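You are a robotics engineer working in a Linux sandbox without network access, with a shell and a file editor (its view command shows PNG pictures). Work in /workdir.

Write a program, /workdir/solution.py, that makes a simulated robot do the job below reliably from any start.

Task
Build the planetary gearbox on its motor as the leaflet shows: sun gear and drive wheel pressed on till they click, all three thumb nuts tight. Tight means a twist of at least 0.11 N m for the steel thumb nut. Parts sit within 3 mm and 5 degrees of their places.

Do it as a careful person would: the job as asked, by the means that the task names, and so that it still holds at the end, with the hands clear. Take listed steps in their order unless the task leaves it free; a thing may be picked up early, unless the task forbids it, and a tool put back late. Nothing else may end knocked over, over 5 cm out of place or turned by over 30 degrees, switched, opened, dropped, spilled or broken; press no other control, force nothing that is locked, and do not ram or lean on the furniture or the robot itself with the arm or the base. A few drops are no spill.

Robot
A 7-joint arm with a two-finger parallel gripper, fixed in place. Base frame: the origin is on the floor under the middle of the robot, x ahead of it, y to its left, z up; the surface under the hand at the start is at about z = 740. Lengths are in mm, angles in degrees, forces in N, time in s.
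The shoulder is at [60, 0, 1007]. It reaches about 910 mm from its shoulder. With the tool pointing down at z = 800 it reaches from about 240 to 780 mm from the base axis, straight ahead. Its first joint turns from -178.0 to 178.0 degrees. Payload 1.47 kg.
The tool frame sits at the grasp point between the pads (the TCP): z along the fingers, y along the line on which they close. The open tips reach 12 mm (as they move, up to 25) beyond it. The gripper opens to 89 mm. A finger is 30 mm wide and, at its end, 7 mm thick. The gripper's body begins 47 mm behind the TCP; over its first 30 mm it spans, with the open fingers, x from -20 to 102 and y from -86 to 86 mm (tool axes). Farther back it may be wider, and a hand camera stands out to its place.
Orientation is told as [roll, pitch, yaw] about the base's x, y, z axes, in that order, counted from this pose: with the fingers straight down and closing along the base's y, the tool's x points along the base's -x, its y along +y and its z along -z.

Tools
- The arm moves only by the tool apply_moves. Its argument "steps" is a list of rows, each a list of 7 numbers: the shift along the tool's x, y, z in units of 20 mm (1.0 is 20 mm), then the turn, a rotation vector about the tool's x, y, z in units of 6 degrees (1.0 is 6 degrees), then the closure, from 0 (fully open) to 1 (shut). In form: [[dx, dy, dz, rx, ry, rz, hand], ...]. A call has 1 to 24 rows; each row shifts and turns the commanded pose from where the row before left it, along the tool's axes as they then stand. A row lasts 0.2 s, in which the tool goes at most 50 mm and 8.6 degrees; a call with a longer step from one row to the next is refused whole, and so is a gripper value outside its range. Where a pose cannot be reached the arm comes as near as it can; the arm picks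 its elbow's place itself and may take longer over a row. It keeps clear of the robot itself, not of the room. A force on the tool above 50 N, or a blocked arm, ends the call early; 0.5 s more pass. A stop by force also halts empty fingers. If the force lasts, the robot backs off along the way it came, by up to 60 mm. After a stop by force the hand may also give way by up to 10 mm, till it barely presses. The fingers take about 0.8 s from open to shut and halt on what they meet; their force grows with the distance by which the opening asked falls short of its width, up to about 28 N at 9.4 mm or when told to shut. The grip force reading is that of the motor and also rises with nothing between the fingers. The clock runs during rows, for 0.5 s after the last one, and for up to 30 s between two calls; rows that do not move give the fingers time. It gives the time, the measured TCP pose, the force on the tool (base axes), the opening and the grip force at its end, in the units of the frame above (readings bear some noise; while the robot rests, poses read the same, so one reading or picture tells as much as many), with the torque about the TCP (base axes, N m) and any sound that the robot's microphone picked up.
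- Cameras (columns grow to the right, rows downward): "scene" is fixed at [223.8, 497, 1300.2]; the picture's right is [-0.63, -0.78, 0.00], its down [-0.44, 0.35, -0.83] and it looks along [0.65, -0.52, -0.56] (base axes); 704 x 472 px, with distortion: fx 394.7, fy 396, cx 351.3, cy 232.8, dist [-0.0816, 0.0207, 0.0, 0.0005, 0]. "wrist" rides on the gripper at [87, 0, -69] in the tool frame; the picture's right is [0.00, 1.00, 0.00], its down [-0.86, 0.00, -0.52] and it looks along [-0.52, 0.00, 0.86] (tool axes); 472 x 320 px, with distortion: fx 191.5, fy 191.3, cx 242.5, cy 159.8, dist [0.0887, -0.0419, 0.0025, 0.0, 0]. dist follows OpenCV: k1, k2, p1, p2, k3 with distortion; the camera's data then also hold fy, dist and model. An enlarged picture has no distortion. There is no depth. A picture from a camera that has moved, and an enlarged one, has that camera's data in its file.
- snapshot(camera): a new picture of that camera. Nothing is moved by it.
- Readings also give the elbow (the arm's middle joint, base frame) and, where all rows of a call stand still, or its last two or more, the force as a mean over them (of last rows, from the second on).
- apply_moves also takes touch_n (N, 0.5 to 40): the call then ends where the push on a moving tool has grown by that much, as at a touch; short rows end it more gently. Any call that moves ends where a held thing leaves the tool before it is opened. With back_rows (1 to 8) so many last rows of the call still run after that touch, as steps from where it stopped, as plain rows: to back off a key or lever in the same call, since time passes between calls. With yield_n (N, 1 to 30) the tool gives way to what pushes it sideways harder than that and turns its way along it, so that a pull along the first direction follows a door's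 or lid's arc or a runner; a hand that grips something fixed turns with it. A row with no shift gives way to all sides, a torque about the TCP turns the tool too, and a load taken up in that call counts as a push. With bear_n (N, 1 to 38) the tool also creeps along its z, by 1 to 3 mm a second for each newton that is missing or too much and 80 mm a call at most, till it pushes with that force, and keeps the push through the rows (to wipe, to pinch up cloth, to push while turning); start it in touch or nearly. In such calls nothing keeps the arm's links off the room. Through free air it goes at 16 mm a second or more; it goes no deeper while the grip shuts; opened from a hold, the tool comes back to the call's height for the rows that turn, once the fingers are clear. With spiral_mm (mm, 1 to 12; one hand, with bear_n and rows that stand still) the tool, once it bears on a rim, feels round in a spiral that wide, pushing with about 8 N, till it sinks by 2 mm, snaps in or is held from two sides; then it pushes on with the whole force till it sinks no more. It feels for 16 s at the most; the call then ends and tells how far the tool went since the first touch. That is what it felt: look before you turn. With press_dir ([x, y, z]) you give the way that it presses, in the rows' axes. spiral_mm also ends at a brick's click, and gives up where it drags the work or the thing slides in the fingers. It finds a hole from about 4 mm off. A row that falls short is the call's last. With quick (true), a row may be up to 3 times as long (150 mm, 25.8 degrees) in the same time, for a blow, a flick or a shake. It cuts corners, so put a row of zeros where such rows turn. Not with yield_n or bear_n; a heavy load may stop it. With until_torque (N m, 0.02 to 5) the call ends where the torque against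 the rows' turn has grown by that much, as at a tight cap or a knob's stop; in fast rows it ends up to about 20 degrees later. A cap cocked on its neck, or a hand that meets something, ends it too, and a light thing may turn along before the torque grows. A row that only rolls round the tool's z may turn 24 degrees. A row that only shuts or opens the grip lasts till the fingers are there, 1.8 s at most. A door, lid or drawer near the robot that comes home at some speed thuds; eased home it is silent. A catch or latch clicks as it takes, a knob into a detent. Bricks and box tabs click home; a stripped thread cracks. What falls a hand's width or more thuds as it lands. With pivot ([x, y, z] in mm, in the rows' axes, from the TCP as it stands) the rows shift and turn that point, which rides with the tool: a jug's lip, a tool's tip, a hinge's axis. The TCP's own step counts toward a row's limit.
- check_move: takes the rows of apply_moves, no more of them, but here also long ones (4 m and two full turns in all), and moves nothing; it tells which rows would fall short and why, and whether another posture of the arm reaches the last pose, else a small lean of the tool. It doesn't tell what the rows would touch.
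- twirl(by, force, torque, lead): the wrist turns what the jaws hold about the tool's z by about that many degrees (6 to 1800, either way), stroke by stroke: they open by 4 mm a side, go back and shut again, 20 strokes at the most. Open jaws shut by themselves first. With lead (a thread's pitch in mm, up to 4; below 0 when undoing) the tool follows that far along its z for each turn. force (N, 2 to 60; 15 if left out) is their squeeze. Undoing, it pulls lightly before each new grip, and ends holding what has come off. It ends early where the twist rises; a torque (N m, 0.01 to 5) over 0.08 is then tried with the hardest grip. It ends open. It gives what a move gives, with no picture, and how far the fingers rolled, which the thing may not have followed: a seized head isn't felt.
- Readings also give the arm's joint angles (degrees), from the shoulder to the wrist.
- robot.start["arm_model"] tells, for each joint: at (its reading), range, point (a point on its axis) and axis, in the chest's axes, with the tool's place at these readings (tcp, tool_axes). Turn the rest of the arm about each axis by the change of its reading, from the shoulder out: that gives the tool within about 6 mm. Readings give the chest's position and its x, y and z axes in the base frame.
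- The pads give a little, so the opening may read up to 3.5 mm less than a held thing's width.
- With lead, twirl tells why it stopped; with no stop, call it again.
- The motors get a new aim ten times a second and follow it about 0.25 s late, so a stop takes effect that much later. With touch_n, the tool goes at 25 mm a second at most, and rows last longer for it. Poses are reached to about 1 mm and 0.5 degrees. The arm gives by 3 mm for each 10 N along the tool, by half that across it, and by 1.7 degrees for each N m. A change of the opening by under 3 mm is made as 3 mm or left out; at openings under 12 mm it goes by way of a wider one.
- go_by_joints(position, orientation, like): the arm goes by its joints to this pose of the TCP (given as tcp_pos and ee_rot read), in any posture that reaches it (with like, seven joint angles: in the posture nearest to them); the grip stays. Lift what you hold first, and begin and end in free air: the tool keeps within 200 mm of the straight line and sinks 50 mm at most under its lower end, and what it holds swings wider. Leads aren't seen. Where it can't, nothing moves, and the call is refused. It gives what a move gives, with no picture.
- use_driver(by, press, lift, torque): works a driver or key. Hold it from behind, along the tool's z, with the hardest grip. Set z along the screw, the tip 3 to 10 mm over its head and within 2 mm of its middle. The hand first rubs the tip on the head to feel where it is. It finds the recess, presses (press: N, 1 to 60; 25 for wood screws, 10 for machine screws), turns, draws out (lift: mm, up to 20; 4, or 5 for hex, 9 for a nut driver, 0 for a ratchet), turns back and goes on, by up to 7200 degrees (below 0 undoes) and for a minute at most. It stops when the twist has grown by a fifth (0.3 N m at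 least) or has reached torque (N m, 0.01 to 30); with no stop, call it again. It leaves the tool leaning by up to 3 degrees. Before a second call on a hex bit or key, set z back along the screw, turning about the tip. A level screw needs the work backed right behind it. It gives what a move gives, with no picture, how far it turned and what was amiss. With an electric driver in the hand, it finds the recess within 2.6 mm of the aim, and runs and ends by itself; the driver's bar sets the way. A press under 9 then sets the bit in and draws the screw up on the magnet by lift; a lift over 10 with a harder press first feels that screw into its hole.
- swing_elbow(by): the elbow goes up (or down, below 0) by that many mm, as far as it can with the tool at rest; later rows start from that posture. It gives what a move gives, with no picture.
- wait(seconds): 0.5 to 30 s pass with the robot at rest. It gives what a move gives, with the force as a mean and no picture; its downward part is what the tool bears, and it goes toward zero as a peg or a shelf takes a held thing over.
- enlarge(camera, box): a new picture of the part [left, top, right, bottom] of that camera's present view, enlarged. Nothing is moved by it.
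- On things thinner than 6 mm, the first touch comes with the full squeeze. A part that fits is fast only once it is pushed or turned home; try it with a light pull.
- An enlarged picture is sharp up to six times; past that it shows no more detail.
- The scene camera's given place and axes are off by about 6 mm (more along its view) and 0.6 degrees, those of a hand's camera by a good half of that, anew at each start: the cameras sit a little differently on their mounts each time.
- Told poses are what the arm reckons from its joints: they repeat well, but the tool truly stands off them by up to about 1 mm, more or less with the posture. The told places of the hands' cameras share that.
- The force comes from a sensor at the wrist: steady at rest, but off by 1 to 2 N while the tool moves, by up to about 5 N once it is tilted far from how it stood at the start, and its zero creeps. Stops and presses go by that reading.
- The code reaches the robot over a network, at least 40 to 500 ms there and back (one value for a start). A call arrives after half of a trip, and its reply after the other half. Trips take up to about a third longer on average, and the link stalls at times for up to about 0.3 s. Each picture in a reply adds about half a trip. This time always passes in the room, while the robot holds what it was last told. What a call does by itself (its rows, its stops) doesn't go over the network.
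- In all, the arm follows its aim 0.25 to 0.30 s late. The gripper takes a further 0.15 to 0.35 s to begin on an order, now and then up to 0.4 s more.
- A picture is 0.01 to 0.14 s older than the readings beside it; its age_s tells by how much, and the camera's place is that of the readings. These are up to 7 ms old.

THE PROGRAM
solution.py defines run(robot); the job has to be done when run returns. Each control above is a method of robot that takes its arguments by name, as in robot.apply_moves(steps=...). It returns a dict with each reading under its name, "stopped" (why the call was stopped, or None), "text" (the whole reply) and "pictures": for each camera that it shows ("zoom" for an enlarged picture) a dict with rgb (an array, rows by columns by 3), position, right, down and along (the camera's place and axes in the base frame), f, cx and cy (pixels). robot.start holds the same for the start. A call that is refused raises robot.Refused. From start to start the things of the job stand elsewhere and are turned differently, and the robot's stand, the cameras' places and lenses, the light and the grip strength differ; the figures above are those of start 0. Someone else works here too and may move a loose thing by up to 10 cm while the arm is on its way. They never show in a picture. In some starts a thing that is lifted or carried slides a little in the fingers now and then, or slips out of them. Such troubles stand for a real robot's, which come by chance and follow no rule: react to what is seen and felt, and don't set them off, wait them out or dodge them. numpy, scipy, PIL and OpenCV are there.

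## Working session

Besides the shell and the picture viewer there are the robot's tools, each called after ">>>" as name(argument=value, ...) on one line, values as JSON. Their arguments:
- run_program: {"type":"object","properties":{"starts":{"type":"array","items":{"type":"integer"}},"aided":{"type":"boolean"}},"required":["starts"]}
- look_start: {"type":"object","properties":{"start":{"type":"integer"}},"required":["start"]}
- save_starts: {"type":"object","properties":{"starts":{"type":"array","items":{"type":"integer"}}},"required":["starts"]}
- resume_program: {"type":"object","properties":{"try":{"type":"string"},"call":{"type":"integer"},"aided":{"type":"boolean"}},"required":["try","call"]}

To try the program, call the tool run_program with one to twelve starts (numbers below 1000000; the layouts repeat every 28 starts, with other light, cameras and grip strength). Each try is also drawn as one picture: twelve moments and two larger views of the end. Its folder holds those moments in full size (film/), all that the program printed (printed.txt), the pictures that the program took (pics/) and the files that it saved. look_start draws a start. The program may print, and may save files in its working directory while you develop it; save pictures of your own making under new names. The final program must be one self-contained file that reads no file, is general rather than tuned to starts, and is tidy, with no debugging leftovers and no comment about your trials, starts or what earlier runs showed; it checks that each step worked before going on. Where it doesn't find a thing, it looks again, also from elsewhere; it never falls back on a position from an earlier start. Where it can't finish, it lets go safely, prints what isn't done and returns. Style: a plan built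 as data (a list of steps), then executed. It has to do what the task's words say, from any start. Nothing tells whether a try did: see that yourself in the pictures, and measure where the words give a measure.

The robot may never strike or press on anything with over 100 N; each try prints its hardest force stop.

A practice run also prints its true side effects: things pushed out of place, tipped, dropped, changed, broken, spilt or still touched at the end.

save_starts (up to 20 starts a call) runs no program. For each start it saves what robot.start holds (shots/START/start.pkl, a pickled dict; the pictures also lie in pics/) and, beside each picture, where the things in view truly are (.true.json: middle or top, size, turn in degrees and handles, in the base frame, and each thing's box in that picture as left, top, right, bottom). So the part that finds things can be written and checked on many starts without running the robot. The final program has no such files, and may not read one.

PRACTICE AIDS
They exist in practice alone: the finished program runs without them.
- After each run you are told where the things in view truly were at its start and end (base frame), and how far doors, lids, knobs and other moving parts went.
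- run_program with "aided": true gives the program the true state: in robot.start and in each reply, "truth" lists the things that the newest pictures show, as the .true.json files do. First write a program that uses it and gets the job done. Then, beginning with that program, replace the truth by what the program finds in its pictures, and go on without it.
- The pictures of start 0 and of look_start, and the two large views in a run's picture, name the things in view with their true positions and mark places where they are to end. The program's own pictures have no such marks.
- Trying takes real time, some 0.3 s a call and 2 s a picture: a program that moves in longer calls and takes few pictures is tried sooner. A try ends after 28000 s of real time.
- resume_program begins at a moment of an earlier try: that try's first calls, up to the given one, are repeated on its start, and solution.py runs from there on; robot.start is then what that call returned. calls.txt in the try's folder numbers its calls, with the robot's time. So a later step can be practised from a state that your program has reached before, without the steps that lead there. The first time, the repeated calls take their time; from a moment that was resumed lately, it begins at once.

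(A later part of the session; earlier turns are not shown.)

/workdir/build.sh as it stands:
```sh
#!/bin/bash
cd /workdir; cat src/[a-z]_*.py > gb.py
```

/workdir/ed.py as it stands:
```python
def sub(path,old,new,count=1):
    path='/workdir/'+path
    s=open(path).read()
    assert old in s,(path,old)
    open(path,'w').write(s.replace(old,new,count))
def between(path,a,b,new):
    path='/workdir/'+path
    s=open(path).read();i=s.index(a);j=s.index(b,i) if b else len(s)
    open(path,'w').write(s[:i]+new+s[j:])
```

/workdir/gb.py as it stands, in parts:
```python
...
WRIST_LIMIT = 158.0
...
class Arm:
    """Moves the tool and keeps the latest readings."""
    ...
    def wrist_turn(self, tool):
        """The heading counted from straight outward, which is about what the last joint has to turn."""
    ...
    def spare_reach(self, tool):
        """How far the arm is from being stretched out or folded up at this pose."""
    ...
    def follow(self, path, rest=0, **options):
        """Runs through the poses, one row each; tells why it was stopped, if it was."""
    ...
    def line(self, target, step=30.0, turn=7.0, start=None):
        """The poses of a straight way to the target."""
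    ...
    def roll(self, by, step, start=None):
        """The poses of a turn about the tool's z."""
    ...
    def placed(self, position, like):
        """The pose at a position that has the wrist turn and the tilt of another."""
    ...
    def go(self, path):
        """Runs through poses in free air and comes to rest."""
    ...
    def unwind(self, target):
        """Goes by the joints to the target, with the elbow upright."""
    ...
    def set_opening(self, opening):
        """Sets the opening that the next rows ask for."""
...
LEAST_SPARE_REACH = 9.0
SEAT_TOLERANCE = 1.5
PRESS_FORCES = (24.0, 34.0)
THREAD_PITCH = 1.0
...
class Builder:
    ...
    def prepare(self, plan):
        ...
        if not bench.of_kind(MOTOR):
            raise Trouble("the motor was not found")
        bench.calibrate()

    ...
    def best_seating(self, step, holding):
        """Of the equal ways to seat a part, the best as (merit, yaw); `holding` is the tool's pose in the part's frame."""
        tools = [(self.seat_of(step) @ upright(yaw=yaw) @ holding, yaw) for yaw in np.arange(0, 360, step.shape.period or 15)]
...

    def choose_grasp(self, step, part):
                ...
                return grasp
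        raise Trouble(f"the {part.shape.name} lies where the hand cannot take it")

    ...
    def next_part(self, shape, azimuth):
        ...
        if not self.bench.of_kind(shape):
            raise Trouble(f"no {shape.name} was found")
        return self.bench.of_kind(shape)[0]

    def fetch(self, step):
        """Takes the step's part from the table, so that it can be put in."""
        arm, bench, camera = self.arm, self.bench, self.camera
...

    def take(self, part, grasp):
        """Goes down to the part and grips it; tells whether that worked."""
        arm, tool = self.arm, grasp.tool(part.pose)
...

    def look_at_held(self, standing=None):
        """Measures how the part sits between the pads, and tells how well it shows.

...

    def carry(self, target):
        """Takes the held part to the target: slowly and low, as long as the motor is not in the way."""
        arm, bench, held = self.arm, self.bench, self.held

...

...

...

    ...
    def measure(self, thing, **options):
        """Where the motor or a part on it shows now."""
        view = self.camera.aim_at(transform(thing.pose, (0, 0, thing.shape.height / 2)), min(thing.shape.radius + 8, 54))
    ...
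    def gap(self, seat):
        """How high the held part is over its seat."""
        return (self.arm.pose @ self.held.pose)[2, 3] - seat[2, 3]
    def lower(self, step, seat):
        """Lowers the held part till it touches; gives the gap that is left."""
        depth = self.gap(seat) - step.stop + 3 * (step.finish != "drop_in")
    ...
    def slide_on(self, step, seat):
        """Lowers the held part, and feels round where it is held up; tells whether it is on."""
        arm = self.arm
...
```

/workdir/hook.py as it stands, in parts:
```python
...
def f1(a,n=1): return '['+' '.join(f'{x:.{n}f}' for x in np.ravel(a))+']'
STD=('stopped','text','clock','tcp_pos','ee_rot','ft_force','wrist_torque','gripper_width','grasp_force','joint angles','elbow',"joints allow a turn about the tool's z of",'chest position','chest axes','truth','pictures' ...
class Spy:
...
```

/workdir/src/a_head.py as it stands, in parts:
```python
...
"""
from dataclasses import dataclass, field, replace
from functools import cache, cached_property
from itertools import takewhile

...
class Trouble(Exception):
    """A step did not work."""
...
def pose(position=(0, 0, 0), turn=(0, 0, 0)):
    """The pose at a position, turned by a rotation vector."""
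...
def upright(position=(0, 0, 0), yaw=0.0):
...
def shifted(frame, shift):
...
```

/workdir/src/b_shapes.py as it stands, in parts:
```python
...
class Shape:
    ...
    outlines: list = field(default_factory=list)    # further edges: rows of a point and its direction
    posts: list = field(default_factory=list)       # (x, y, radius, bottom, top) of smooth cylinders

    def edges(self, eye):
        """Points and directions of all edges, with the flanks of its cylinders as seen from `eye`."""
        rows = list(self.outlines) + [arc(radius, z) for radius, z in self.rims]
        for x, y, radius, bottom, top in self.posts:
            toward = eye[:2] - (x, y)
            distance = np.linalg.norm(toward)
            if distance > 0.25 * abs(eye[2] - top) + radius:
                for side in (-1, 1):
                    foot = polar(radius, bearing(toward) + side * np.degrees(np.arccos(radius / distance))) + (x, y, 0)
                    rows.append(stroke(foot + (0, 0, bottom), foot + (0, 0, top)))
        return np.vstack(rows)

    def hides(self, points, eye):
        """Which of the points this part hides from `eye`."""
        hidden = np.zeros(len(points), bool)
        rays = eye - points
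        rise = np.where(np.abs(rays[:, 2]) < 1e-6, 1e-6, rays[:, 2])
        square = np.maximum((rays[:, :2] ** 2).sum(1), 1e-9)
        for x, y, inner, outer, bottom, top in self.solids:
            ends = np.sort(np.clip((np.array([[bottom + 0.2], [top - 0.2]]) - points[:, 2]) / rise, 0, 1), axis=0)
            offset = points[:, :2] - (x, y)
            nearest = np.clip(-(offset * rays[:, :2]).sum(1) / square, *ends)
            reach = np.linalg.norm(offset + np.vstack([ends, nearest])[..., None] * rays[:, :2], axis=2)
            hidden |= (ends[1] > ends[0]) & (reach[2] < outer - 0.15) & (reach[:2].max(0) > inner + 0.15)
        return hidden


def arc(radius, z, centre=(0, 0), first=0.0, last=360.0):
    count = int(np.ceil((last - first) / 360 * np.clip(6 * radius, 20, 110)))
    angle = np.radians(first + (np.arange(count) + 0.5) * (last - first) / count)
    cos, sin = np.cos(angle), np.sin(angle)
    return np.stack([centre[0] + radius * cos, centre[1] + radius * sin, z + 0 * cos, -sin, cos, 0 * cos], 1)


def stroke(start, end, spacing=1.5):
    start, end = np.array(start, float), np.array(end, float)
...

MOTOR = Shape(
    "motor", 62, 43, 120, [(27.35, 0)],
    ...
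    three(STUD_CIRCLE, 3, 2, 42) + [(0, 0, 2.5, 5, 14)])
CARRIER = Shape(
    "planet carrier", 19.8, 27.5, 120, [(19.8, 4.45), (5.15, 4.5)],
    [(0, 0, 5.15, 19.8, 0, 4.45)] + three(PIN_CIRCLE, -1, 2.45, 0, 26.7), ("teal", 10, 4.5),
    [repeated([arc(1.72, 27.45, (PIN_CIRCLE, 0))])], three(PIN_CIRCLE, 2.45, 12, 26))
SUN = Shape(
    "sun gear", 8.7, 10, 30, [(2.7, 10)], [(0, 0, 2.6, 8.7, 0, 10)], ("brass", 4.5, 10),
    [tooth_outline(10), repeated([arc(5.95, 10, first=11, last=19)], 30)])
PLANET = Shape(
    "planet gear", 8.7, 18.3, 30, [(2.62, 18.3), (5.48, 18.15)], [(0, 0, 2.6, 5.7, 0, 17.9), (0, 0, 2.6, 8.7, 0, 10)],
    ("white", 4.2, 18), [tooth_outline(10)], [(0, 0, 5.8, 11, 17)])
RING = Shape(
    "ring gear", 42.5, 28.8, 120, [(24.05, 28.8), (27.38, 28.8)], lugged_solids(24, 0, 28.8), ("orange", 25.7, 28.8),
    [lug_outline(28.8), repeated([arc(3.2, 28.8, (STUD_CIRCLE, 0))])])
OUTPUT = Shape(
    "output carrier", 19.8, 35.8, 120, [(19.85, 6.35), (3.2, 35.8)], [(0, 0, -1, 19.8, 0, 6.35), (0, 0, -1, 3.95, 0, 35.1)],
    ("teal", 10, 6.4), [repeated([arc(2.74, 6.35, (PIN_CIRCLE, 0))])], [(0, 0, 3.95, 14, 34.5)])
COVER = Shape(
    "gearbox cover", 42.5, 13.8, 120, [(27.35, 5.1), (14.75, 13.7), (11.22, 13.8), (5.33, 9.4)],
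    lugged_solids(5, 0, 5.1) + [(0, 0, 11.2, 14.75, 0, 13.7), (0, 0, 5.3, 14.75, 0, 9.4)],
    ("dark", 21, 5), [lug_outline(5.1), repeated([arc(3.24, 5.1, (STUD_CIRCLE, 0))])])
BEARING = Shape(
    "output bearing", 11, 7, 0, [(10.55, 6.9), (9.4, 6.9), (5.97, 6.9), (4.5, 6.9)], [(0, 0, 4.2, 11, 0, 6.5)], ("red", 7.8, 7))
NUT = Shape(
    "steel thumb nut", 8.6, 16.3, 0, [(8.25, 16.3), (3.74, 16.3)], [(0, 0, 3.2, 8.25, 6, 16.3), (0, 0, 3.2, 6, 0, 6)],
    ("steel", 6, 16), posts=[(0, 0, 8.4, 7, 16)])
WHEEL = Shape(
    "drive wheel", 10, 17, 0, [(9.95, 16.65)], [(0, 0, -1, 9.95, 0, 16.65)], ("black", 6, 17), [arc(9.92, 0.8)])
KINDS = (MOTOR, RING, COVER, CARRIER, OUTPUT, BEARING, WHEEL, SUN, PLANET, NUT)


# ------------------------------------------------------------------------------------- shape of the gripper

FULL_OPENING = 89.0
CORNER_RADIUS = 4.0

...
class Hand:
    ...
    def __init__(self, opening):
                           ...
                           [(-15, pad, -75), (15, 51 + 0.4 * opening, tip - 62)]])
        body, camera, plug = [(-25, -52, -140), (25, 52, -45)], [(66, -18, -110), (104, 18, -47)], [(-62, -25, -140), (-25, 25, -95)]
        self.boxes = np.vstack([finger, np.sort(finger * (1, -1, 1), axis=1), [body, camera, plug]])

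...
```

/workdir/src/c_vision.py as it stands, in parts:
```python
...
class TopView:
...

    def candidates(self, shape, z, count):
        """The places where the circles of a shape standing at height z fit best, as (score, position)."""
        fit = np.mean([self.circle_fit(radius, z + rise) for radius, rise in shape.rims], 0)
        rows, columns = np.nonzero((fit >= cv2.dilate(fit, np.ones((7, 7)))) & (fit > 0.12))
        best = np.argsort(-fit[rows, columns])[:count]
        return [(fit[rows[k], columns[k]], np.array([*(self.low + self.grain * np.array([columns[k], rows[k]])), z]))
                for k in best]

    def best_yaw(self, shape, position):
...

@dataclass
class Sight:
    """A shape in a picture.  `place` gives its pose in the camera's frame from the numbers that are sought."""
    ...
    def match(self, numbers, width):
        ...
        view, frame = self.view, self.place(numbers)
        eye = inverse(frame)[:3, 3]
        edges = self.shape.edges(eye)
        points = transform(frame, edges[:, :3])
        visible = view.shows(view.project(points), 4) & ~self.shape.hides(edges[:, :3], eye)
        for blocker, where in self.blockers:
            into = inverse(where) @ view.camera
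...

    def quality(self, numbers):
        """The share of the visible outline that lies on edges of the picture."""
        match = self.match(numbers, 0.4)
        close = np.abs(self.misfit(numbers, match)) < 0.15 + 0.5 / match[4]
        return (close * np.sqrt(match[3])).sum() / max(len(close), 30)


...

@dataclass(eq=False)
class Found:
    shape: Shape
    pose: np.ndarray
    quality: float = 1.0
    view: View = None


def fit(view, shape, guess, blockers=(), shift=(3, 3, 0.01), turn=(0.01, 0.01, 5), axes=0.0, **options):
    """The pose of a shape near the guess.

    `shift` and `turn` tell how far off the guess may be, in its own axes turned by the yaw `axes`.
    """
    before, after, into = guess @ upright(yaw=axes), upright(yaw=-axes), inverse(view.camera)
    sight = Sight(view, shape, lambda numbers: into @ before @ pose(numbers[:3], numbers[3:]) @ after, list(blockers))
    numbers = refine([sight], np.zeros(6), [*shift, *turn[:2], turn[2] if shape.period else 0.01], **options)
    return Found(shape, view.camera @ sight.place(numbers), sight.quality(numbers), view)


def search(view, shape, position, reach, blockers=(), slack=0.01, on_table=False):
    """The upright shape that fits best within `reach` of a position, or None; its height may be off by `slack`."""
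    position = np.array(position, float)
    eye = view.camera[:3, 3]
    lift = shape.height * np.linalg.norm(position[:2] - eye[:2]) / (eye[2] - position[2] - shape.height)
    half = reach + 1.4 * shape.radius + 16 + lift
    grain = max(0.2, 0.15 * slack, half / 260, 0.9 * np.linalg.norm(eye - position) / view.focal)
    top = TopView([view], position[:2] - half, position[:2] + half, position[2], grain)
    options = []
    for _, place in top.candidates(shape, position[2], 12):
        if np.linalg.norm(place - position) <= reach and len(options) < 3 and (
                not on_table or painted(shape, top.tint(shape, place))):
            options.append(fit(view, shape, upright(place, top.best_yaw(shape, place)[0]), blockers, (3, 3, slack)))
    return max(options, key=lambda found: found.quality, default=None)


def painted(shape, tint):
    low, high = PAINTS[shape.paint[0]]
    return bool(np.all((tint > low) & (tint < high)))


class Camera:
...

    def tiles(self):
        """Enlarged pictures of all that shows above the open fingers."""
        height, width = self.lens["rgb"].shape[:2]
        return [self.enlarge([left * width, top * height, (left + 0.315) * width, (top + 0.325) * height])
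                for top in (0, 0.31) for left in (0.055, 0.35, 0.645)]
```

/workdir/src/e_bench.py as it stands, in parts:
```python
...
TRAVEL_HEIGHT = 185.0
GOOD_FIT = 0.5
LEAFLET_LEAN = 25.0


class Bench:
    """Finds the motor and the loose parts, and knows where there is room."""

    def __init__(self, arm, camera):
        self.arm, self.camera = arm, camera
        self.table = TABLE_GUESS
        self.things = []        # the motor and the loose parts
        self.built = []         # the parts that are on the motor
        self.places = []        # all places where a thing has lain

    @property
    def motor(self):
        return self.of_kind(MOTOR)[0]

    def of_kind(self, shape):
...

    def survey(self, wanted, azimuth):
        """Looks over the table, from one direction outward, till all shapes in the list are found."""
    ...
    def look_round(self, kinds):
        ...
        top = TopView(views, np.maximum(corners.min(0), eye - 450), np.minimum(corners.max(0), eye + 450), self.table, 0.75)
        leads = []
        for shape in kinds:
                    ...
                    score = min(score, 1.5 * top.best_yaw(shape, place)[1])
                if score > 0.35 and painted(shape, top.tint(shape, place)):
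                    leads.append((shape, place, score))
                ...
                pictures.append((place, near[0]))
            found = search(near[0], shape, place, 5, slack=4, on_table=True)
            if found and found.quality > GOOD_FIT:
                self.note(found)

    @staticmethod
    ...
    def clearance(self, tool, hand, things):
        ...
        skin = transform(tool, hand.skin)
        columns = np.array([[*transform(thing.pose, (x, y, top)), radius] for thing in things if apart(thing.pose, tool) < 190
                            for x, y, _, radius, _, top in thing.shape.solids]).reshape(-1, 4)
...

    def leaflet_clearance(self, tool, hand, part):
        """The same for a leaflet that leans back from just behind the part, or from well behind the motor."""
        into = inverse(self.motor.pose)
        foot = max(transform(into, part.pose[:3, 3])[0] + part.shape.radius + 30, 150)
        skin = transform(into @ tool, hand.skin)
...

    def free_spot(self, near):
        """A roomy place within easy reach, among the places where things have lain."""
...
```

```bash
cd /workdir; cp -r src tmp/src_v1; python3 - <<'E'
from ed import *
# ---------------- shapes
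p='src/b_shapes.py'
between(p,'    posts: list = field','    def hides(self, points, eye):','''    posts: list = field(default_factory=list)       # (x, y, radius, bottom, top) of smooth cylinders
    rests: tuple = ()       # the leans at which it may come to lie after a fall
    waist: float = 0.0      # the height at which it is gripped then
    underside: list = field(default_factory=list)   # edges that show only then
    barrels: list = field(default_factory=list)     # cylinders that show only then

    def edges(self, eye, fallen):
        """Points and directions of all edges, with the flanks of its cylinders as seen from `eye`."""
        rows = self.outlines + [arc(radius, z) for radius, z in self.rims] + self.underside * fallen
        for x, y, radius, bottom, top in self.posts + self.barrels * fallen:
            toward = eye[:2] - (x, y)
            distance = np.linalg.norm(toward)
            if distance > 0.25 * abs(eye[2] - top) + radius:
                for side in (-1, 1):
                    foot = polar(radius, bearing(toward) + side * np.degrees(np.arccos(radius / distance))) + (x, y, 0)
                    rows.append(stroke(foot + (0, 0, bottom), foot + (0, 0, top)))
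        return np.vstack(rows)

    def visible_edges(self, frame, eye):
        """The edges, in its own frame, that it shows at this pose to an eye in the base frame."""
        eye = transform(inverse(frame), eye)
        edges = self.edges(eye, has_fallen(frame))
        return edges[~self.hides(edges[:, :3], eye)]

    def middle(self, frame):
        return transform(frame, (0, 0, self.height / 2))

    def lowest(self, frame):
        """The height of its lowest point at this pose."""
        slope = np.linalg.norm(frame[2, :2])
        return min(transform(frame, (x, y, z))[2] - outer * slope for x, y, _, outer, *ends in self.solids for z in ends)

    def laid(self, frame, place):
        """The pose shifted so that it rests on a place, with its middle over it."""
        return shifted(frame, np.asarray(place) - (*self.middle(frame)[:2], self.lowest(frame)))

''')
sub(p,'def arc(radius, z,','''def has_fallen(frame):
    return bool(lean_of(frame) > 25)


def arc(radius, z,''')
between(p,'CARRIER = Shape(','KINDS =','''CARRIER = Shape(
    "planet carrier", 19.8, 27.5, 120, [(19.8, 4.45), (5.15, 4.5)],
    [(0, 0, 5.15, 19.8, 0, 4.45)] + three(PIN_CIRCLE, -1, 2.45, 0, 26.7), ("teal", 10, 4.5),
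    [repeated([arc(1.72, 27.45, (PIN_CIRCLE, 0))])], three(PIN_CIRCLE, 2.45, 12, 26),
    rests=(114, 180), waist=2.2, underside=[arc(19.8, 0), arc(5.15, 0)])
SUN = Shape(
    "sun gear", 8.7, 10, 30, [(2.7, 10)], [(0, 0, 2.6, 8.55, 0, 10)], ("brass", 4.5, 10),
    [tooth_outline(10), repeated([arc(5.95, 10, first=11, last=19)], 30)],
    rests=(90,), waist=5, underside=[tooth_outline(0), arc(2.7, 0), tooth_tips()])
PLANET = Shape(
    "planet gear", 8.7, 18, 30, [(2.9, 18), (5.2, 18)], [(0, 0, 2.6, 5.7, 0, 17.9), (0, 0, 2.6, 8.55, 0, 10)],
    ("white", 4.2, 18), [tooth_outline(10)], [(0, 0, 5.8, 11, 17)],
    rests=(90, 110, 180), waist=5, underside=[tooth_outline(0), arc(2.9, 0), tooth_tips()])
RING = Shape(
    "ring gear", 42.5, 28.8, 120, [(24.05, 28.8), (27.38, 28.8)], lugged_solids(24, 0, 28.8), ("orange", 25.7, 28.8),
    [lug_outline(28.8), repeated([arc(3.2, 28.8, (STUD_CIRCLE, 0))])])
OUTPUT = Shape(
    "output carrier", 19.8, 35.8, 120, [(19.85, 6.35), (3.2, 35.8)], [(0, 0, -1, 19.8, 0, 6.35), (0, 0, -1, 3.95, 0, 35.1)],
    ("teal", 10, 6.4), [repeated([arc(2.74, 6.35, (PIN_CIRCLE, 0))])], [(0, 0, 3.95, 14, 34.5)],
    rests=(118,), waist=3.2, underside=[arc(19.85, 0)])
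COVER = Shape(
    "gearbox cover", 42.5, 13.8, 120, [(27.35, 5.1), (14.75, 13.7), (11.22, 13.8), (5.33, 9.4)],
    lugged_solids(5, 0, 5.1) + [(0, 0, 11.2, 14.75, 0, 13.7), (0, 0, 5.3, 14.75, 0, 9.4)],
    ("dark", 21, 5), [lug_outline(5.1), repeated([arc(3.24, 5.1, (STUD_CIRCLE, 0))])])
BEARING = Shape(
    "output bearing", 11, 7, 0, [(10.55, 6.9), (9.4, 6.9), (5.97, 6.9), (4.5, 6.9)], [(0, 0, 4.2, 11, 0, 6.5)], ("red", 7.8, 7))
NUT = Shape(
    "steel thumb nut", 8.6, 16.3, 0, [(8.25, 16.3), (3.74, 16.3)], [(0, 0, 3.2, 8.25, 8, 16.3), (0, 0, 3.2, 5.5, 0, 8)],
    ("steel", 6, 16), posts=[(0, 0, 8.4, 8, 16)],
    rests=(70, 90, 180), waist=12, underside=[arc(5.4, 0), arc(3.2, 0), arc(8.25, 8)], barrels=[(0, 0, 5.5, 0.5, 7.5)])
WHEEL = Shape(
    "drive wheel", 10, 17, 0, [(9.95, 16.65)], [(0, 0, -1, 9.95, 0.5, 16.65)], ("black", 6, 17), [arc(9.92, 0.8)],
    rests=(90, 180), waist=8.5, underside=[arc(4.2, 0)], barrels=[(0, 0, 10, 1, 16)])
''')
sub(p,'MOTOR = Shape(','''def tooth_tips():
    return repeated([stroke((8.5, 0, 1), (8.5, 0, 9))], 30)


MOTOR = Shape(''')
sub(p,'''        body, camera, plug = [(-25, -52, -140), (25, 52, -45)], [(66, -18, -110), (104, 18, -47)], [(-62, -25, -140), (-25, 25, -95)]
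        self.boxes = np.vstack([finger, np.sort(finger * (1, -1, 1), axis=1), [body, camera, plug]])''',
'''        body, camera = [(-25, -52, -140), (25, 52, -45)], [(66, -18, -110), (104, 18, -47)]
        plug, wrist = [(-62, -25, -140), (-25, 25, -95)], [(-50, -50, -300), (50, 50, -140)]
        self.boxes = np.vstack([finger, np.sort(finger * (1, -1, 1), axis=1), [body, camera, plug, wrist]])''')
s=open(p).read().rstrip('\n')+'''

    def lowest(self, tool):
        return transform(tool, self.skin)[:, 2].min()


@cache
def hand_at(opening):
    return Hand(opening)
''';open(p,'w').write(s)

# ---------------- vision
p='src/c_vision.py'
sub(p,'''    def candidates(self, shape, z, count):
        """The places where the circles of a shape standing at height z fit best, as (score, position)."""
        fit = np.mean([self.circle_fit(radius, z + rise) for radius, rise in shape.rims], 0)
        rows, columns = np.nonzero((fit >= cv2.dilate(fit, np.ones((7, 7)))) & (fit > 0.12))
        best = np.argsort(-fit[rows, columns])[:count]
        return [(fit[rows[k], columns[k]], np.array([*(self.low + self.grain * np.array([columns[k], rows[k]])), z]))
                for k in best]
''','''    def peaks(self, scores, least, z, count):
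        """The highest peaks of a map, as (score, position at height z)."""
        rows, columns = np.nonzero((scores >= cv2.dilate(scores, np.ones((7, 7)))) & (scores > least))
        best = np.argsort(-scores[rows, columns])[:count]
        return [(scores[rows[k], columns[k]], np.array([*(self.low + self.grain * np.array([columns[k], rows[k]])), z]))
                for k in best]

    def candidates(self, shape, z, count):
        """The places where the circles of a shape standing at height z fit best, as (score, position)."""
        return self.peaks(np.mean([self.circle_fit(radius, z + rise) for radius, rise in shape.rims], 0), 0.12, z, count)

    def clutter(self, size):
        """The places round which edges run in many directions, as they do on a small thing but not in wood."""
        blurred = [cv2.GaussianBlur(lines, (0, 0), size / self.grain) for lines in (np.hypot(*self.lines), *self.lines)]
        return [place for _, place in self.peaks(blurred[0] - np.hypot(*blurred[1:]), 0.03, self.z, 200)]

    def best_lies(self, shape, lean, position, reach):
        """The two poses near a position, well apart in heading, at which a shape at this lean fits best."""
        steps = np.arange(-reach, reach + 0.1, 0.8)
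        shifts = np.array([(x, y, 0) for x in steps for y in steps])
        options = []
        for heading in range(0, 360, 8):
            frame = shape.laid(upright(yaw=heading) @ pose(turn=(0, lean, 0)) @ upright(yaw=shape.period / 2), position)
            edges = shape.visible_edges(frame, self.eye)
            points = transform(frame, edges[:, :3])
            along = (self.cells(points + 0.01 * edges[:, 3:] @ frame[:3, :3].T) - self.cells(points)) @ (1, 1j)
            double, cells = np.exp(2j * np.angle(along)), self.cells(points + shifts[:, None])
            scores = -(sample(self.lines[0], cells) * double.real + sample(self.lines[1], cells) * double.imag).mean(1)
            options.append((scores.max(), heading, shifted(frame, shifts[scores.argmax()])))
        first = max(options)
        return [first[2], max(option for option in options if abs(wrap(option[1] - first[1])) > 100)[2]]
''')
sub(p,'''        eye = inverse(frame)[:3, 3]
        edges = self.shape.edges(eye)
        points = transform(frame, edges[:, :3])
        visible = view.shows(view.project(points), 4) & ~self.shape.hides(edges[:, :3], eye)
''','''        edges = self.shape.visible_edges(view.camera @ frame, view.camera[:3, 3])
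        points = transform(frame, edges[:, :3])
        visible = view.shows(view.project(points), 4)
''')
sub(p,'''    def quality(self, numbers):
        """The share of the visible outline that lies on edges of the picture."""
        match = self.match(numbers, 0.4)
        close = np.abs(self.misfit(numbers, match)) < 0.15 + 0.5 / match[4]
        return (close * np.sqrt(match[3])).sum() / max(len(close), 30)
''','''    def agreement(self, numbers):
        """For each point of the visible outline, how well it lies on an edge of the picture, from 0 to 1."""
        match = self.match(numbers, 0.4)
        return (np.abs(self.misfit(numbers, match)) < 0.15 + 0.5 / match[4]) * np.sqrt(match[3])
''')
between(p,'@dataclass(eq=False)','def painted(','''@dataclass(eq=False)
class Found:
    shape: Shape
    pose: np.ndarray
    quality: float = 1.0    # the share of its outline that lies on edges of the picture
    support: float = 0.0    # the count of the outline's points that do, less those that do not
    view: View = None

    @property
    def middle(self):
        return self.shape.middle(self.pose)


def fit(view, shape, guess, blockers=(), shift=(3, 3, 0.01), turn=(0.01, 0.01, 5), heading=0.0, spins=(0,), **options):
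    """The pose of a shape near the guess, which is tried with each of the spins about its axis.

    `shift` and `turn` tell how far off the guess may be, in level axes whose x points along `heading`.
    """
    spreads = [*shift, *turn[:2], turn[2] if shape.period or has_fallen(guess) else 0.01]
    level = upright(guess[:3, 3], heading)
    before, finds = inverse(view.camera) @ level, []
    for spin in spins:
        after = inverse(level) @ guess @ upright(yaw=spin)
        sight = Sight(view, shape, lambda numbers: before @ pose(numbers[:3], numbers[3:]) @ after, list(blockers))
        numbers = refine([sight], np.zeros(6), spreads, **options)
        agreement = sight.agreement(numbers)
        finds.append(Found(shape, view.camera @ sight.place(numbers), agreement.sum() / max(len(agreement), 30),
                           (2 * agreement - 1).sum(), view))
    return max(finds, key=lambda found: found.quality)


def search(view, shape, position, reach, blockers=(), slack=0.01, by_colour=False, fallen=False):
    """The shape as it fits best within `reach` of a position, or None; its height may be off by `slack`.

    It is taken to stand upright, unless it may have fallen.
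    """
    position = np.array(position, float)
    eye = view.camera[:3, 3]
    lift = shape.height * np.linalg.norm(position[:2] - eye[:2]) / (eye[2] - position[2] - shape.height)
    half = reach + 1.4 * shape.radius + 16 + lift
    grain = max(0.2 + 0.2 * fallen, 0.15 * slack, half / 260, 0.9 * np.linalg.norm(eye - position) / view.focal)
    top = TopView([view], position[:2] - half, position[:2] + half, position[2], grain)
    places = [place for _, place in top.candidates(shape, position[2], 12) if np.linalg.norm(place - position) <= reach
              and (not by_colour or painted(shape, top.tint(shape, place)))]
    guesses = [upright(place, top.best_yaw(shape, place)[0]) for place in places[:3]]
    for lean in shape.rests * fallen:
        guesses += top.best_lies(shape, lean, position, reach)
    options = [fit(view, shape, guess, blockers, (3, 3, slack)) for guess in guesses]
    return max(options, key=lambda found: found.support if fallen else found.quality, default=None)


''')
sub(p,'''    def tiles(self):
        """Enlarged pictures of all that shows above the open fingers."""
        height, width = self.lens["rgb"].shape[:2]
        return [self.enlarge([left * width, top * height, (left + 0.315) * width, (top + 0.325) * height])
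                for top in (0, 0.31) for left in (0.055, 0.35, 0.645)]''','''    def overview(self, z):
        """All that shows above the open fingers, laid flat at height z."""
        height, width = self.lens["rgb"].shape[:2]
        views = [self.enlarge([left * width, top * height, (left + 0.315) * width, (top + 0.325) * height])
                 for top in (0, 0.31) for left in (0.055, 0.35, 0.645)]
        corners = np.vstack([view.on_plane(view.corners(), z) for view in views])[:, :2]
        eye = views[0].camera[:2, 3]
        return TopView(views, np.maximum(corners.min(0), eye - 450), np.minimum(corners.max(0), eye + 450), z, 0.75)''')

# ---------------- bench
p='src/e_bench.py'
sub(p,'''    def __init__(self, arm, camera):
        self.arm, self.camera = arm, camera
        self.table = TABLE_GUESS
''','''    def __init__(self, arm, camera, wanted):
        self.arm, self.camera = arm, camera
        self.table = TABLE_GUESS
        self.wanted = wanted    # the shapes of the motor and of the parts that are not on it yet
''')
sub(p,'''        self.places = []        # all places where a thing has lain
''','''        self.places = []        # all places where a thing has lain
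        self.falls = {}         # for each shape, where such a part last fell
''')
sub(p,'''    @property
    def stack_top(self):
        return max(thing.pose[2, 3] + thing.shape.height for thing in [self.motor] + self.built)
''','''    def lacks(self, shape):
        return len(self.of_kind(shape)) < self.wanted.count(shape)

    @property
    def stack(self):
        return [self.motor] + self.built

    @property
    def stack_top(self):
        return max(thing.pose[2, 3] + thing.shape.height for thing in self.stack)

    def in_stack(self, shape):
        return next(thing for thing in self.stack if thing.shape is shape)
''')
between(p,'    def survey(self','        leads = []','''    def look_at(self, place, kinds):
        """Notes the things of these kinds that lie round a place."""
        azimuth = self.arm.azimuth(place)
        radius = np.clip(np.linalg.norm(place[:2] - self.arm.shoulder[:2]) - 50, 300, 620)
        self.arm.set_opening(FULL_OPENING)
        self.travel(tool_pose(self.arm.shoulder * (1, 1, 0) + polar(radius, azimuth, self.table + 190), azimuth, 15))
        self.look_round(kinds)

    def survey(self, kinds, azimuth):
        """Looks over the table, from one direction outward, till all things of these kinds are found."""
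        ahead = [azimuth + 38 * k for k in sorted(range(-2, 3), key=lambda k: abs(azimuth + 38 * k) + 100 * abs(k))]
        self.arm.set_opening(FULL_OPENING)
        while ahead and any(map(self.lacks, kinds)):
            stations = self.stations(ahead.pop(0))
            for station in stations[::-1] if tilt_of(self.arm.aim) > 20 else stations:
                if any(map(self.lacks, kinds)):
                    self.travel(station)
                    self.look_round(kinds)
            if self.of_kind(MOTOR):
                ahead.sort(key=lambda direction: abs(direction - self.arm.azimuth(self.motor.pose[:3, 3])))

    def look_round(self, kinds):
        """Notes the things of these kinds that show from where the arm stands."""
        top = self.camera.overview(self.table)
        self.note_upright(top, kinds)
        for shape in kinds:
            if shape.rests and shape in self.falls and self.lacks(shape):
                self.note_fallen(top, shape)

    def note_upright(self, top, kinds):
''')
sub(p,'''                if score > 0.35 and painted(shape, top.tint(shape, place)):''','''                if score > 0.35 and painted(shape, top.tint(shape, place)) and (
                        shape is MOTOR or not self.behind_stack(place + (0, 0, shape.height), top.eye)):''')
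sub(p,'''            found = search(near[0], shape, place, 5, slack=4, on_table=True)
            if found and found.quality > GOOD_FIT:
                self.note(found)
''','''            found = search(near[0], shape, place, 5, slack=4, by_colour=True)
            if found and found.quality > GOOD_FIT:
                self.note(found)

    def note_fallen(self, top, shape):
        """Looks at what is not accounted for round the place of a fall, the nearest first."""
        def distance(place):
            return np.linalg.norm((place - self.falls[shape])[:2])

        loose = [thing for thing in self.things if thing.shape is not MOTOR]
        places = [place for place in top.clutter(0.6 * shape.radius)
                  if distance(place) < FARTHEST_ROLL and not self.behind_stack(place, top.eye)
                  and not any(hidden_by(thing, place, top.eye) or self.overlap(thing, shape, place) for thing in loose)]
        for place in sorted(places, key=distance)[:8]:
            place = top.eye + (place - top.eye) / top.scale(self.table + shape.radius) - (0, 0, shape.radius)
            view = self.camera.aim_at(place + (0, 0, shape.radius), shape.radius + 22)
            found = search(view, shape, place, 0.7 * shape.radius + 4, fallen=True)
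            if found and found.quality > FAIR_FIT and not any(np.linalg.norm(found.middle[:2] - other) < 10
                                                              for other in self.mirages):
                self.note(found)
                return

    def behind_stack(self, point, eye):
        return bool(self.of_kind(MOTOR)) and any(hidden_by(thing, point, eye) for thing in self.stack)
''')
sub(p,'''        self.falls = {} ''','''        self.mirages = []       # places where a closer look showed no fallen part
        self.falls = {} ''')
sub(p,'GOOD_FIT = 0.5\n','GOOD_FIT = 0.5\nFAIR_FIT = 0.45\nFARTHEST_ROLL = 260.0\n')
sub(p,'class Bench:','''def hidden_by(thing, point, eye):
    into = inverse(thing.pose)
    return thing.shape.hides(transform(into, [point]), transform(into, eye))[0]


class Bench:''')
sub(p,'if apart(thing.pose, tool) < 190','if apart(thing.pose, tool) < 340')
sub(p,'''    def leaflet_clearance(self, tool, hand, part):
        """The same for a leaflet that leans back from just behind the part, or from well behind the motor."""
        into = inverse(self.motor.pose)
        foot = max(transform(into, part.pose[:3, 3])[0] + part.shape.radius + 30, 150)''','''    def leaflet_clearance(self, tool, hand, part):
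        """The same for a leaflet that leans back from just behind the part, or from well behind the motor."""
        into = inverse(self.motor.pose)
        foot = max(transform(into, part.middle)[0] + part.shape.radius + 30, 150)''')
between(p,'    def free_spot(',None,'''    def free_spots(self, near):
        """Roomy places within easy reach, the best first, among the places where things have lain."""
        places = np.array(self.places)
        spots = np.vstack([(share * places[:, None] + (1 - share) * places).reshape(-1, 2) for share in (0, 0.25, 0.5)])
        room = np.min([np.linalg.norm(spots - thing.pose[:2, 3], axis=1) - thing.shape.radius * (1 + 0.7 * (thing.shape is MOTOR))
                       for thing in self.things], 0)
        radius = np.linalg.norm(spots - self.arm.shoulder[:2], axis=1)
        merit = np.minimum(room, 75) - np.maximum(0, np.abs(radius - 510) - 80) - 0.02 * np.linalg.norm(spots - near[:2], axis=1)
        best = []
        for spot in spots[np.argsort(-merit)]:
            if len(best) < 5 and all(np.linalg.norm(spot - other[:2]) > 35 for other in best):
                best.append(np.array([*spot, self.table]))
        return best
''')
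sub('src/b_shapes.py','@dataclass\nclass Shape:','@dataclass(eq=False)\nclass Shape:')
E
cat > src/f_plan.py <<'E'


# -------------------------------------------------------------------------------------------------- the plan

@dataclass
class Grip:
    """How the fingers meet an upright part."""
    width: float            # between the pads
    tips: float             # the height of the finger tips over the part's underside
    shift: float = 0.0      # where its axis lies along the tool's x
    turns: tuple = (0.0,)   # the tool's headings that will do, in the part's frame

    def holding(self, turn, tilt=0.0):
        """The tool's pose in the part's frame.  Tilted fingers hold it with their lower, rounded corner."""
        corner = (CORNER_RADIUS - 15 if tilt else self.shift, 0, tip_length(self.width) - CORNER_RADIUS)
        return tool_pose((0, 0, self.tips + CORNER_RADIUS), turn, tilt) @ pose(np.negative(corner))


@dataclass
class Step:
    shape: Shape
    guide: Shape            # what is measured to find the seat
    seat: np.ndarray        # the part's place, round the guide's axis and over the motor's plate
    entry: float            # the height over the seat at which it meets what it goes on
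    grip: Grip              # how it is held while it is put in
    push: Grip              # how the finger tips push on its top
    finish: str = "settle"  # the method of Builder that takes it home
    stop: float = 0.0       # the height over the seat down to which it slides freely in the fingers


def every(step, period=360):
    return tuple(range(0, period, step))


PLAN = [
    Step(CARRIER, MOTOR, upright(), 4, Grip(39.6, 0.3, -6, (0, -8, 8)), Grip(35, 4.5, -6)),
    Step(SUN, MOTOR, upright((0, 0, 4.5)), 10.5, Grip(17.4, 2, -11.5), Grip(7.5, 10, -10), "press", 1.2),
    *[Step(PLANET, CARRIER, upright(polar(PIN_CIRCLE, angle, 4.5), 15), 23, Grip(11.5, 11.5, -2, every(5, 30)), Grip(7.5, 18, -2))
      for angle in THIRDS],
    Step(RING, MOTOR, upright(), 43.2, Grip(54.7, 16, -9.5), Grip(50, 28.8, -9.5)),
    Step(OUTPUT, CARRIER, upright((0, 0, 22.5)), 5, Grip(7.9, 23, 0, every(15, 120)), Grip(0, 35.8)),
    Step(COVER, RING, upright((0, 0, 28.8)), 21, Grip(29.5, 6.5, 0, every(15, 120)), Grip(22, 13.7)),
    Step(BEARING, COVER, upright((0, 0, 38.3)), 20, Grip(22, 2.3, 0, every(15)), Grip(12, 7), "settle", 2.2),
    *[Step(NUT, COVER, upright(polar(STUD_CIRCLE, angle, 33.9)), 9.3, Grip(16.7, 9.8, 0, every(15)), Grip(8, 16.3), "screw", 6.5)
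      for angle in THIRDS],
    Step(WHEEL, COVER, upright((0, 0, 45.1)), 13.2, Grip(19.9, 8, 0, every(15)), Grip(7.5, 17), "press", 1.3),
]
E
cat > src/g_build.py <<'E'


# ---------------------------------------------------------------------------------------------- the builder

PICK_HOVER = 45.0
SEAT_HOVER = 25.0
CARRY_HEIGHT = 44.0
APPROACH_SLACK = 10.0
RELEASE_SLACK = 5.0
LEAST_CLEARANCE = 1.0
LEAST_SPARE_REACH = 9.0
TILTS = (-22, -11, 0, 12, 25, 38, 50, 62)       # those at which the hand stays clear of the table
UNFIT = -100.0                                  # the merit of a pose that has no room
SEAT_TOLERANCE = 1.5
SETTLE_FORCE = 10.0
PRESS_FORCES = (24.0, 34.0)
THREAD_PITCH = 1.0
STROKE_LIMIT = 150.0
TWISTS = (0.16, 0.145, 0.13, 0.12)              # N m; the later ones are for fingers that slip before the first


@dataclass
class Grasp:
    """A way to take a part from the table."""
    width: float
    holding: np.ndarray     # the tool's pose in the part's frame
    direct: bool = False    # whether the part can be put in that way
    swing: float = 0.0      # else, by how much the tool's tilt changes before it is set down again


class Builder:
    def __init__(self, robot, plan):
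        self.arm = Arm(robot)
        self.camera = Camera(robot, self.arm)
        self.bench = Bench(self.arm, self.camera, [MOTOR] + [step.shape for step in plan])
        self.held = None        # the part in the hand, with its pose in the tool's frame

    def prepare(self):
        """Finds the motor and the parts, and calibrates the camera."""
        arm, bench = self.arm, self.bench
        azimuth = arm.azimuth(arm.pose[:3, 3])
        azimuth -= 20 * np.sign(azimuth)
        arm.unwind(bench.stations(azimuth)[0])
        bench.survey(KINDS, azimuth)
        if bench.lacks(MOTOR):
            bench.survey(KINDS, azimuth + 19)
        if bench.lacks(MOTOR):
            raise Trouble("the motor was not found")
        bench.calibrate()

    # ------------------------------------------------------------------------------------- choosing grasps

    def in_range(self, tool):
        above = raised(tool, self.bench.table + TRAVEL_HEIGHT - tool[2, 3])
        return (abs(self.arm.wrist_turn(tool)) < WRIST_LIMIT
                and min(self.arm.spare_reach(tool), self.arm.spare_reach(above)) > LEAST_SPARE_REACH)

    def merit(self, tool, room):
        """How good a pose is; `room` gives the hand's clearance there."""
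        if not self.in_range(tool):
            return 10 * UNFIT
        clearance = room()
        return min(clearance, 6.0) - (self.arm.wrist_turn(tool) / 110) ** 2 + UNFIT * (clearance < LEAST_CLEARANCE)

    def table_merit(self, grasp, part):
        """The merit of a grasp on a part that is on the table."""
        bench, tool = self.bench, part.pose @ grasp.holding
        wide, narrow = hand_at(grasp.width + APPROACH_SLACK), hand_at(grasp.width + 3)

        def room():
            others = [thing for thing in bench.things if thing is not part] + bench.built
            free = min(bench.clearance(tool, wide, others) - 2, bench.leaflet_clearance(tool, wide, part))
            own = 1.0 if has_fallen(part.pose) or grasp.swing else min(bench.clearance(tool, hand, [part]) for hand in (wide, narrow))
            return free if own > 0.9 else min(free, own - 1)

        return self.merit(tool, room)

    def seat_of(self, step, guide=None):
        """Where the step's part belongs; a planet gear is turned so that it meshes with the sun gear."""
        bench = self.bench
        guide = (guide or bench.in_stack(step.guide)).pose
        mesh = wrap(yaw_of(guide) - yaw_of(bench.in_stack(SUN).pose), 30) if step.shape is PLANET else 0.0
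        return upright((*guide[:2, 3], bench.motor.pose[2, 3]), yaw_of(guide)) @ step.seat @ upright(yaw=mesh)

    def best_seating(self, step, holding):
        """Of the equal ways to seat a part that is held like this, the best as (merit, its spin)."""
        def merit(spin):
            tool = self.seat_of(step) @ upright(yaw=spin) @ holding
            return self.merit(tool, lambda: min(self.bench.clearance(tool, hand_at(step.grip.width + slack), self.bench.stack)
                                                for slack in (0, RELEASE_SLACK)))

        return max((merit(spin), spin) for spin in every(step.shape.period or 15))

    def choose_grasp(self, step, part):
        """The best grasp in which the part can be put in; else one in which it can be set down better."""
        grip, period = step.grip, step.shape.period
        seatings = np.array([self.best_seating(step, grip.holding(turn))[0] if period else 0 for turn in grip.turns])
        seatings = np.minimum(seatings - min(seatings.max(), 0), 0)
        direct = [(seating, Grasp(grip.width, grip.holding(turn + spin), True))
                  for turn, seating in zip(grip.turns, seatings) for spin in every(period or 360)]
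        grips = [replace(grip, shift=0.0)] + [replace(grip, tips=step.shape.height - 7)] * (step.shape is RING)
        relays = ([(0, Grasp(grip.width, other.holding(turn, tilt))) for other in grips for turn in every(5)]
                  for tilt in (0, 12, 20, 28, 35, 42, 48))
        for options in self.righting_grasps(part) if has_fallen(part.pose) else chain([direct], relays):
            merit, grasp = max(((bonus + self.table_merit(grasp, part), grasp) for bonus, grasp in options),
                               key=lambda option: option[0])
            if merit > UNFIT / 2:
                return grasp
        raise Trouble(f"the {part.shape.name} lies where the hand cannot take it")

    def righting_grasps(self, part):
        """Groups of grasps across a fallen part, those first that let it be turned up farthest and set down softest."""
        shape, lean, table = part.shape, lean_of(part.pose), self.bench.table
        width, top_side = 2 * shape.radius - 0.3, bearing(part.pose[:2, 2])
        waist = transform(part.pose, (0, 0, shape.waist))
        waist[2] = max(waist[2], table + 6.5)
        hand, groups = hand_at(width), []
        for tilt, way, along in product(TILTS, (1, -1), (-8, -5, -2, 1, 4)):
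            swing = np.clip(tilt + way * lean, TILTS[0], TILTS[-1]) - tilt
            headings = every(20) if lean > 150 else [top_side + 90 - 90 * way]
            tools = [tool_pose(waist, heading, tilt) @ pose((-along, 0, 3.5 - tip_length(width))) for heading in headings]
            if swing and hand.lowest(tools[0]) > table + 0.7:
                grasps = [Grasp(width, inverse(part.pose) @ tool, swing=swing) for tool in tools]
                end = tool_pose((0, 0, 0), 0, tilt + swing)
                drop = max(0.0, shape.lowest(end @ inverse(grasps[0].holding)) - hand.lowest(end))
                cost = (lean - abs(swing)) / 8 + drop / 4 + (abs(tilt) + abs(tilt + swing)) / 100
                groups.append((cost, [(0, grasp) for grasp in grasps]))
        return [options for _, options in sorted(groups, key=lambda group: group[0])]

    # ------------------------------------------------------------------------------------------ fetching

    def next_part(self, shape, near):
        """The loose part of this kind to take next; if none is known, it is looked for from a place outward."""
        bench = self.bench
        if not bench.of_kind(shape):
            bench.look_at(near, [shape])
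        for offset in (0, 19, -10):
            if not bench.of_kind(shape):
                bench.survey([shape], self.arm.azimuth(near) + offset)
        if not bench.of_kind(shape):
            raise Trouble(f"no {shape.name} was found")
        return max(bench.of_kind(shape), key=lambda part: has_fallen(part.pose))

    def fetch(self, step):
        """Takes the step's part from the table, so that it can be put in."""
        arm, bench, shape = self.arm, self.bench, step.shape
        place = bench.motor.pose[:3, 3]
        for _ in range(16):
            part = self.next_part(shape, place)
            place = np.array([*part.middle[:2], bench.table])
            part.pose = shape.laid(part.pose, place)
            grasp = self.choose_grasp(step, part)
            arm.set_opening(grasp.width + APPROACH_SLACK)
            bench.travel(raised(part.pose @ grasp.holding, PICK_HOVER))
            if not self.confirm(part, place) or self.table_merit(grasp, part) < UNFIT:
                continue
            if not self.take(part, grasp):
                bench.look_at(place, [kind for kind in KINDS[1:] if kind in bench.wanted])
                continue
            bench.things.remove(part)
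            if grasp.direct:
                return
            self.set_down(grasp.swing)
        raise Trouble(f"the {shape.name} could not be taken")

    def confirm(self, part, place):
        """Measures a loose part from close by; tells whether it lies as expected."""
        bench, camera, shape = self.bench, self.camera, part.shape
        fallen = shape in bench.falls
        view = camera.aim_at(part.middle, shape.radius + 14 + 8 * fallen)
        self.arm.aim = camera.tool_at(view.told)
        seen = search(view, shape, place, 10 + 6 * fallen, [camera.fingers(view)], fallen=fallen)
        if not seen or seen.quality < (FAIR_FIT if has_fallen(seen.pose) else GOOD_FIT):
            bench.things.remove(part)
            bench.mirages += [place[:2]] * has_fallen(part.pose)
            return False
        expected, period = part.pose, shape.period or 1
        part.pose = max((seen.pose @ upright(yaw=spin) for spin in every(period)), key=lambda frame: frame[:3, 0] @ expected[:3, 0])
        return apart(expected, part.pose) < 4 and np.linalg.norm(turn_of(inverse(expected) @ part.pose)) < 8

    def take(self, part, grasp):
        """Goes down to the part and grips it; tells whether that worked."""
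        arm, tool = self.arm, part.pose @ grasp.holding
        way = arm.line(raised(tool, 2), step=5) + arm.line(tool, step=1, start=raised(tool, 2))
        if not arm.follow(way, touch_n=4) and arm.pose[2, 3] > tool[2, 3] + 0.3:
            arm.follow(arm.line(raised(arm.aim, tool[2, 3] - arm.pose[2, 3]), step=0.5), touch_n=4)
        if arm.pose[2, 3] < tool[2, 3] + 1.5:
            arm.grip(0, rest=1)
            if abs(arm.opening - grasp.width + 1) < 3:
                arm.held_width = arm.opening
                self.held = Found(part.shape, inverse(arm.pose) @ part.pose)
                self.held.pose[1, 3] = 0.0
                if not grasp.direct or self.look_at_held(SPINS) > FAIR_FIT:
                    return True
        self.let_go(grasp.width + APPROACH_SLACK, PICK_HOVER)
        return False

    def look_at_held(self, spins=(0,)):
        """Measures how the part sits between the pads, and tells how well it shows."""
        held, camera = self.held, self.camera
        view = camera.aim_at(held.shape.middle(self.arm.pose @ held.pose), held.shape.radius + 8)
        tool = camera.tool_at(view.told)
        seen = fit(view, held.shape, tool @ held.pose, [camera.fingers(view)], (2, 1, 0.02), (0.02, 0.02, 5), yaw_of(tool), spins)
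        self.held = replace(seen, pose=inverse(tool) @ seen.pose)
        return seen.quality

    def has_slid(self):
        """Looks at the held part again; tells whether it has moved between the pads."""
        before = self.held
        if self.look_at_held() > 0.62 * before.quality and np.linalg.norm(self.held.pose[:3, 3] - before.pose[:3, 3]) < 1.2:
            return False
        self.held = before
        return True

    def lowest(self, tool):
        """The height of the lowest point of the hand and the held part."""
        return min(self.held.shape.lowest(tool @ self.held.pose), hand_at(round(self.arm.opening)).lowest(tool))

    def carry(self, target):
        """Takes the held part to the target: slowly and low, as long as the motor is not in the way."""
        arm, bench, hand = self.arm, self.bench, hand_at(round(self.arm.opening))

        def lifted(tool, height):
            return raised(tool, max(0.0, height - self.lowest(tool)))

        def beside_motor(tool):
            return (apart(tool, bench.motor.pose) > MOTOR.radius + max(self.held.shape.radius, 30) + 5
                    and bench.clearance(tool, hand, bench.stack) > 8)

        start = lifted(arm.aim, bench.table + CARRY_HEIGHT)
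        way = arm.swing(arm.placed((*target[:2, 3], start[2, 3]), start), start, step=18)
        low = [start] + list(takewhile(beside_motor, way))
        turn = arm.swing(arm.placed(low[-1][:3, 3], target), low[-1])
        low += takewhile(beside_motor, turn)
        if len(low) <= len(way) + len(turn):
            height = max(lifted(tool, bench.stack_top + 10)[2, 3] for tool in (low[-1], target))
            up, over = (raised(tool, height - tool[2, 3]) for tool in (low[-1], target))
            low += arm.line(up, start=low[-1]) + [up] + arm.swing(over, up, step=25)
        arm.go(arm.line(start, step=15) + low[1:] + arm.line(target, step=15, start=low[-1]))

    def set_down(self, swing=0.0):
        """Puts the held part on a free place of the table, with the tool's tilt changed by `swing`."""
        arm, bench, shape = self.arm, self.bench, self.held.shape
        grasp, options = Grasp(round(arm.opening), inverse(self.held.pose), swing=swing), []
        for rank, spot in enumerate(bench.free_spots(arm.pose[:3, 3])):
            tools = [tool_pose(spot, arm.azimuth(spot) + turn, tilt_of(arm.aim) + swing) for turn in range(-150, 151, 15)]
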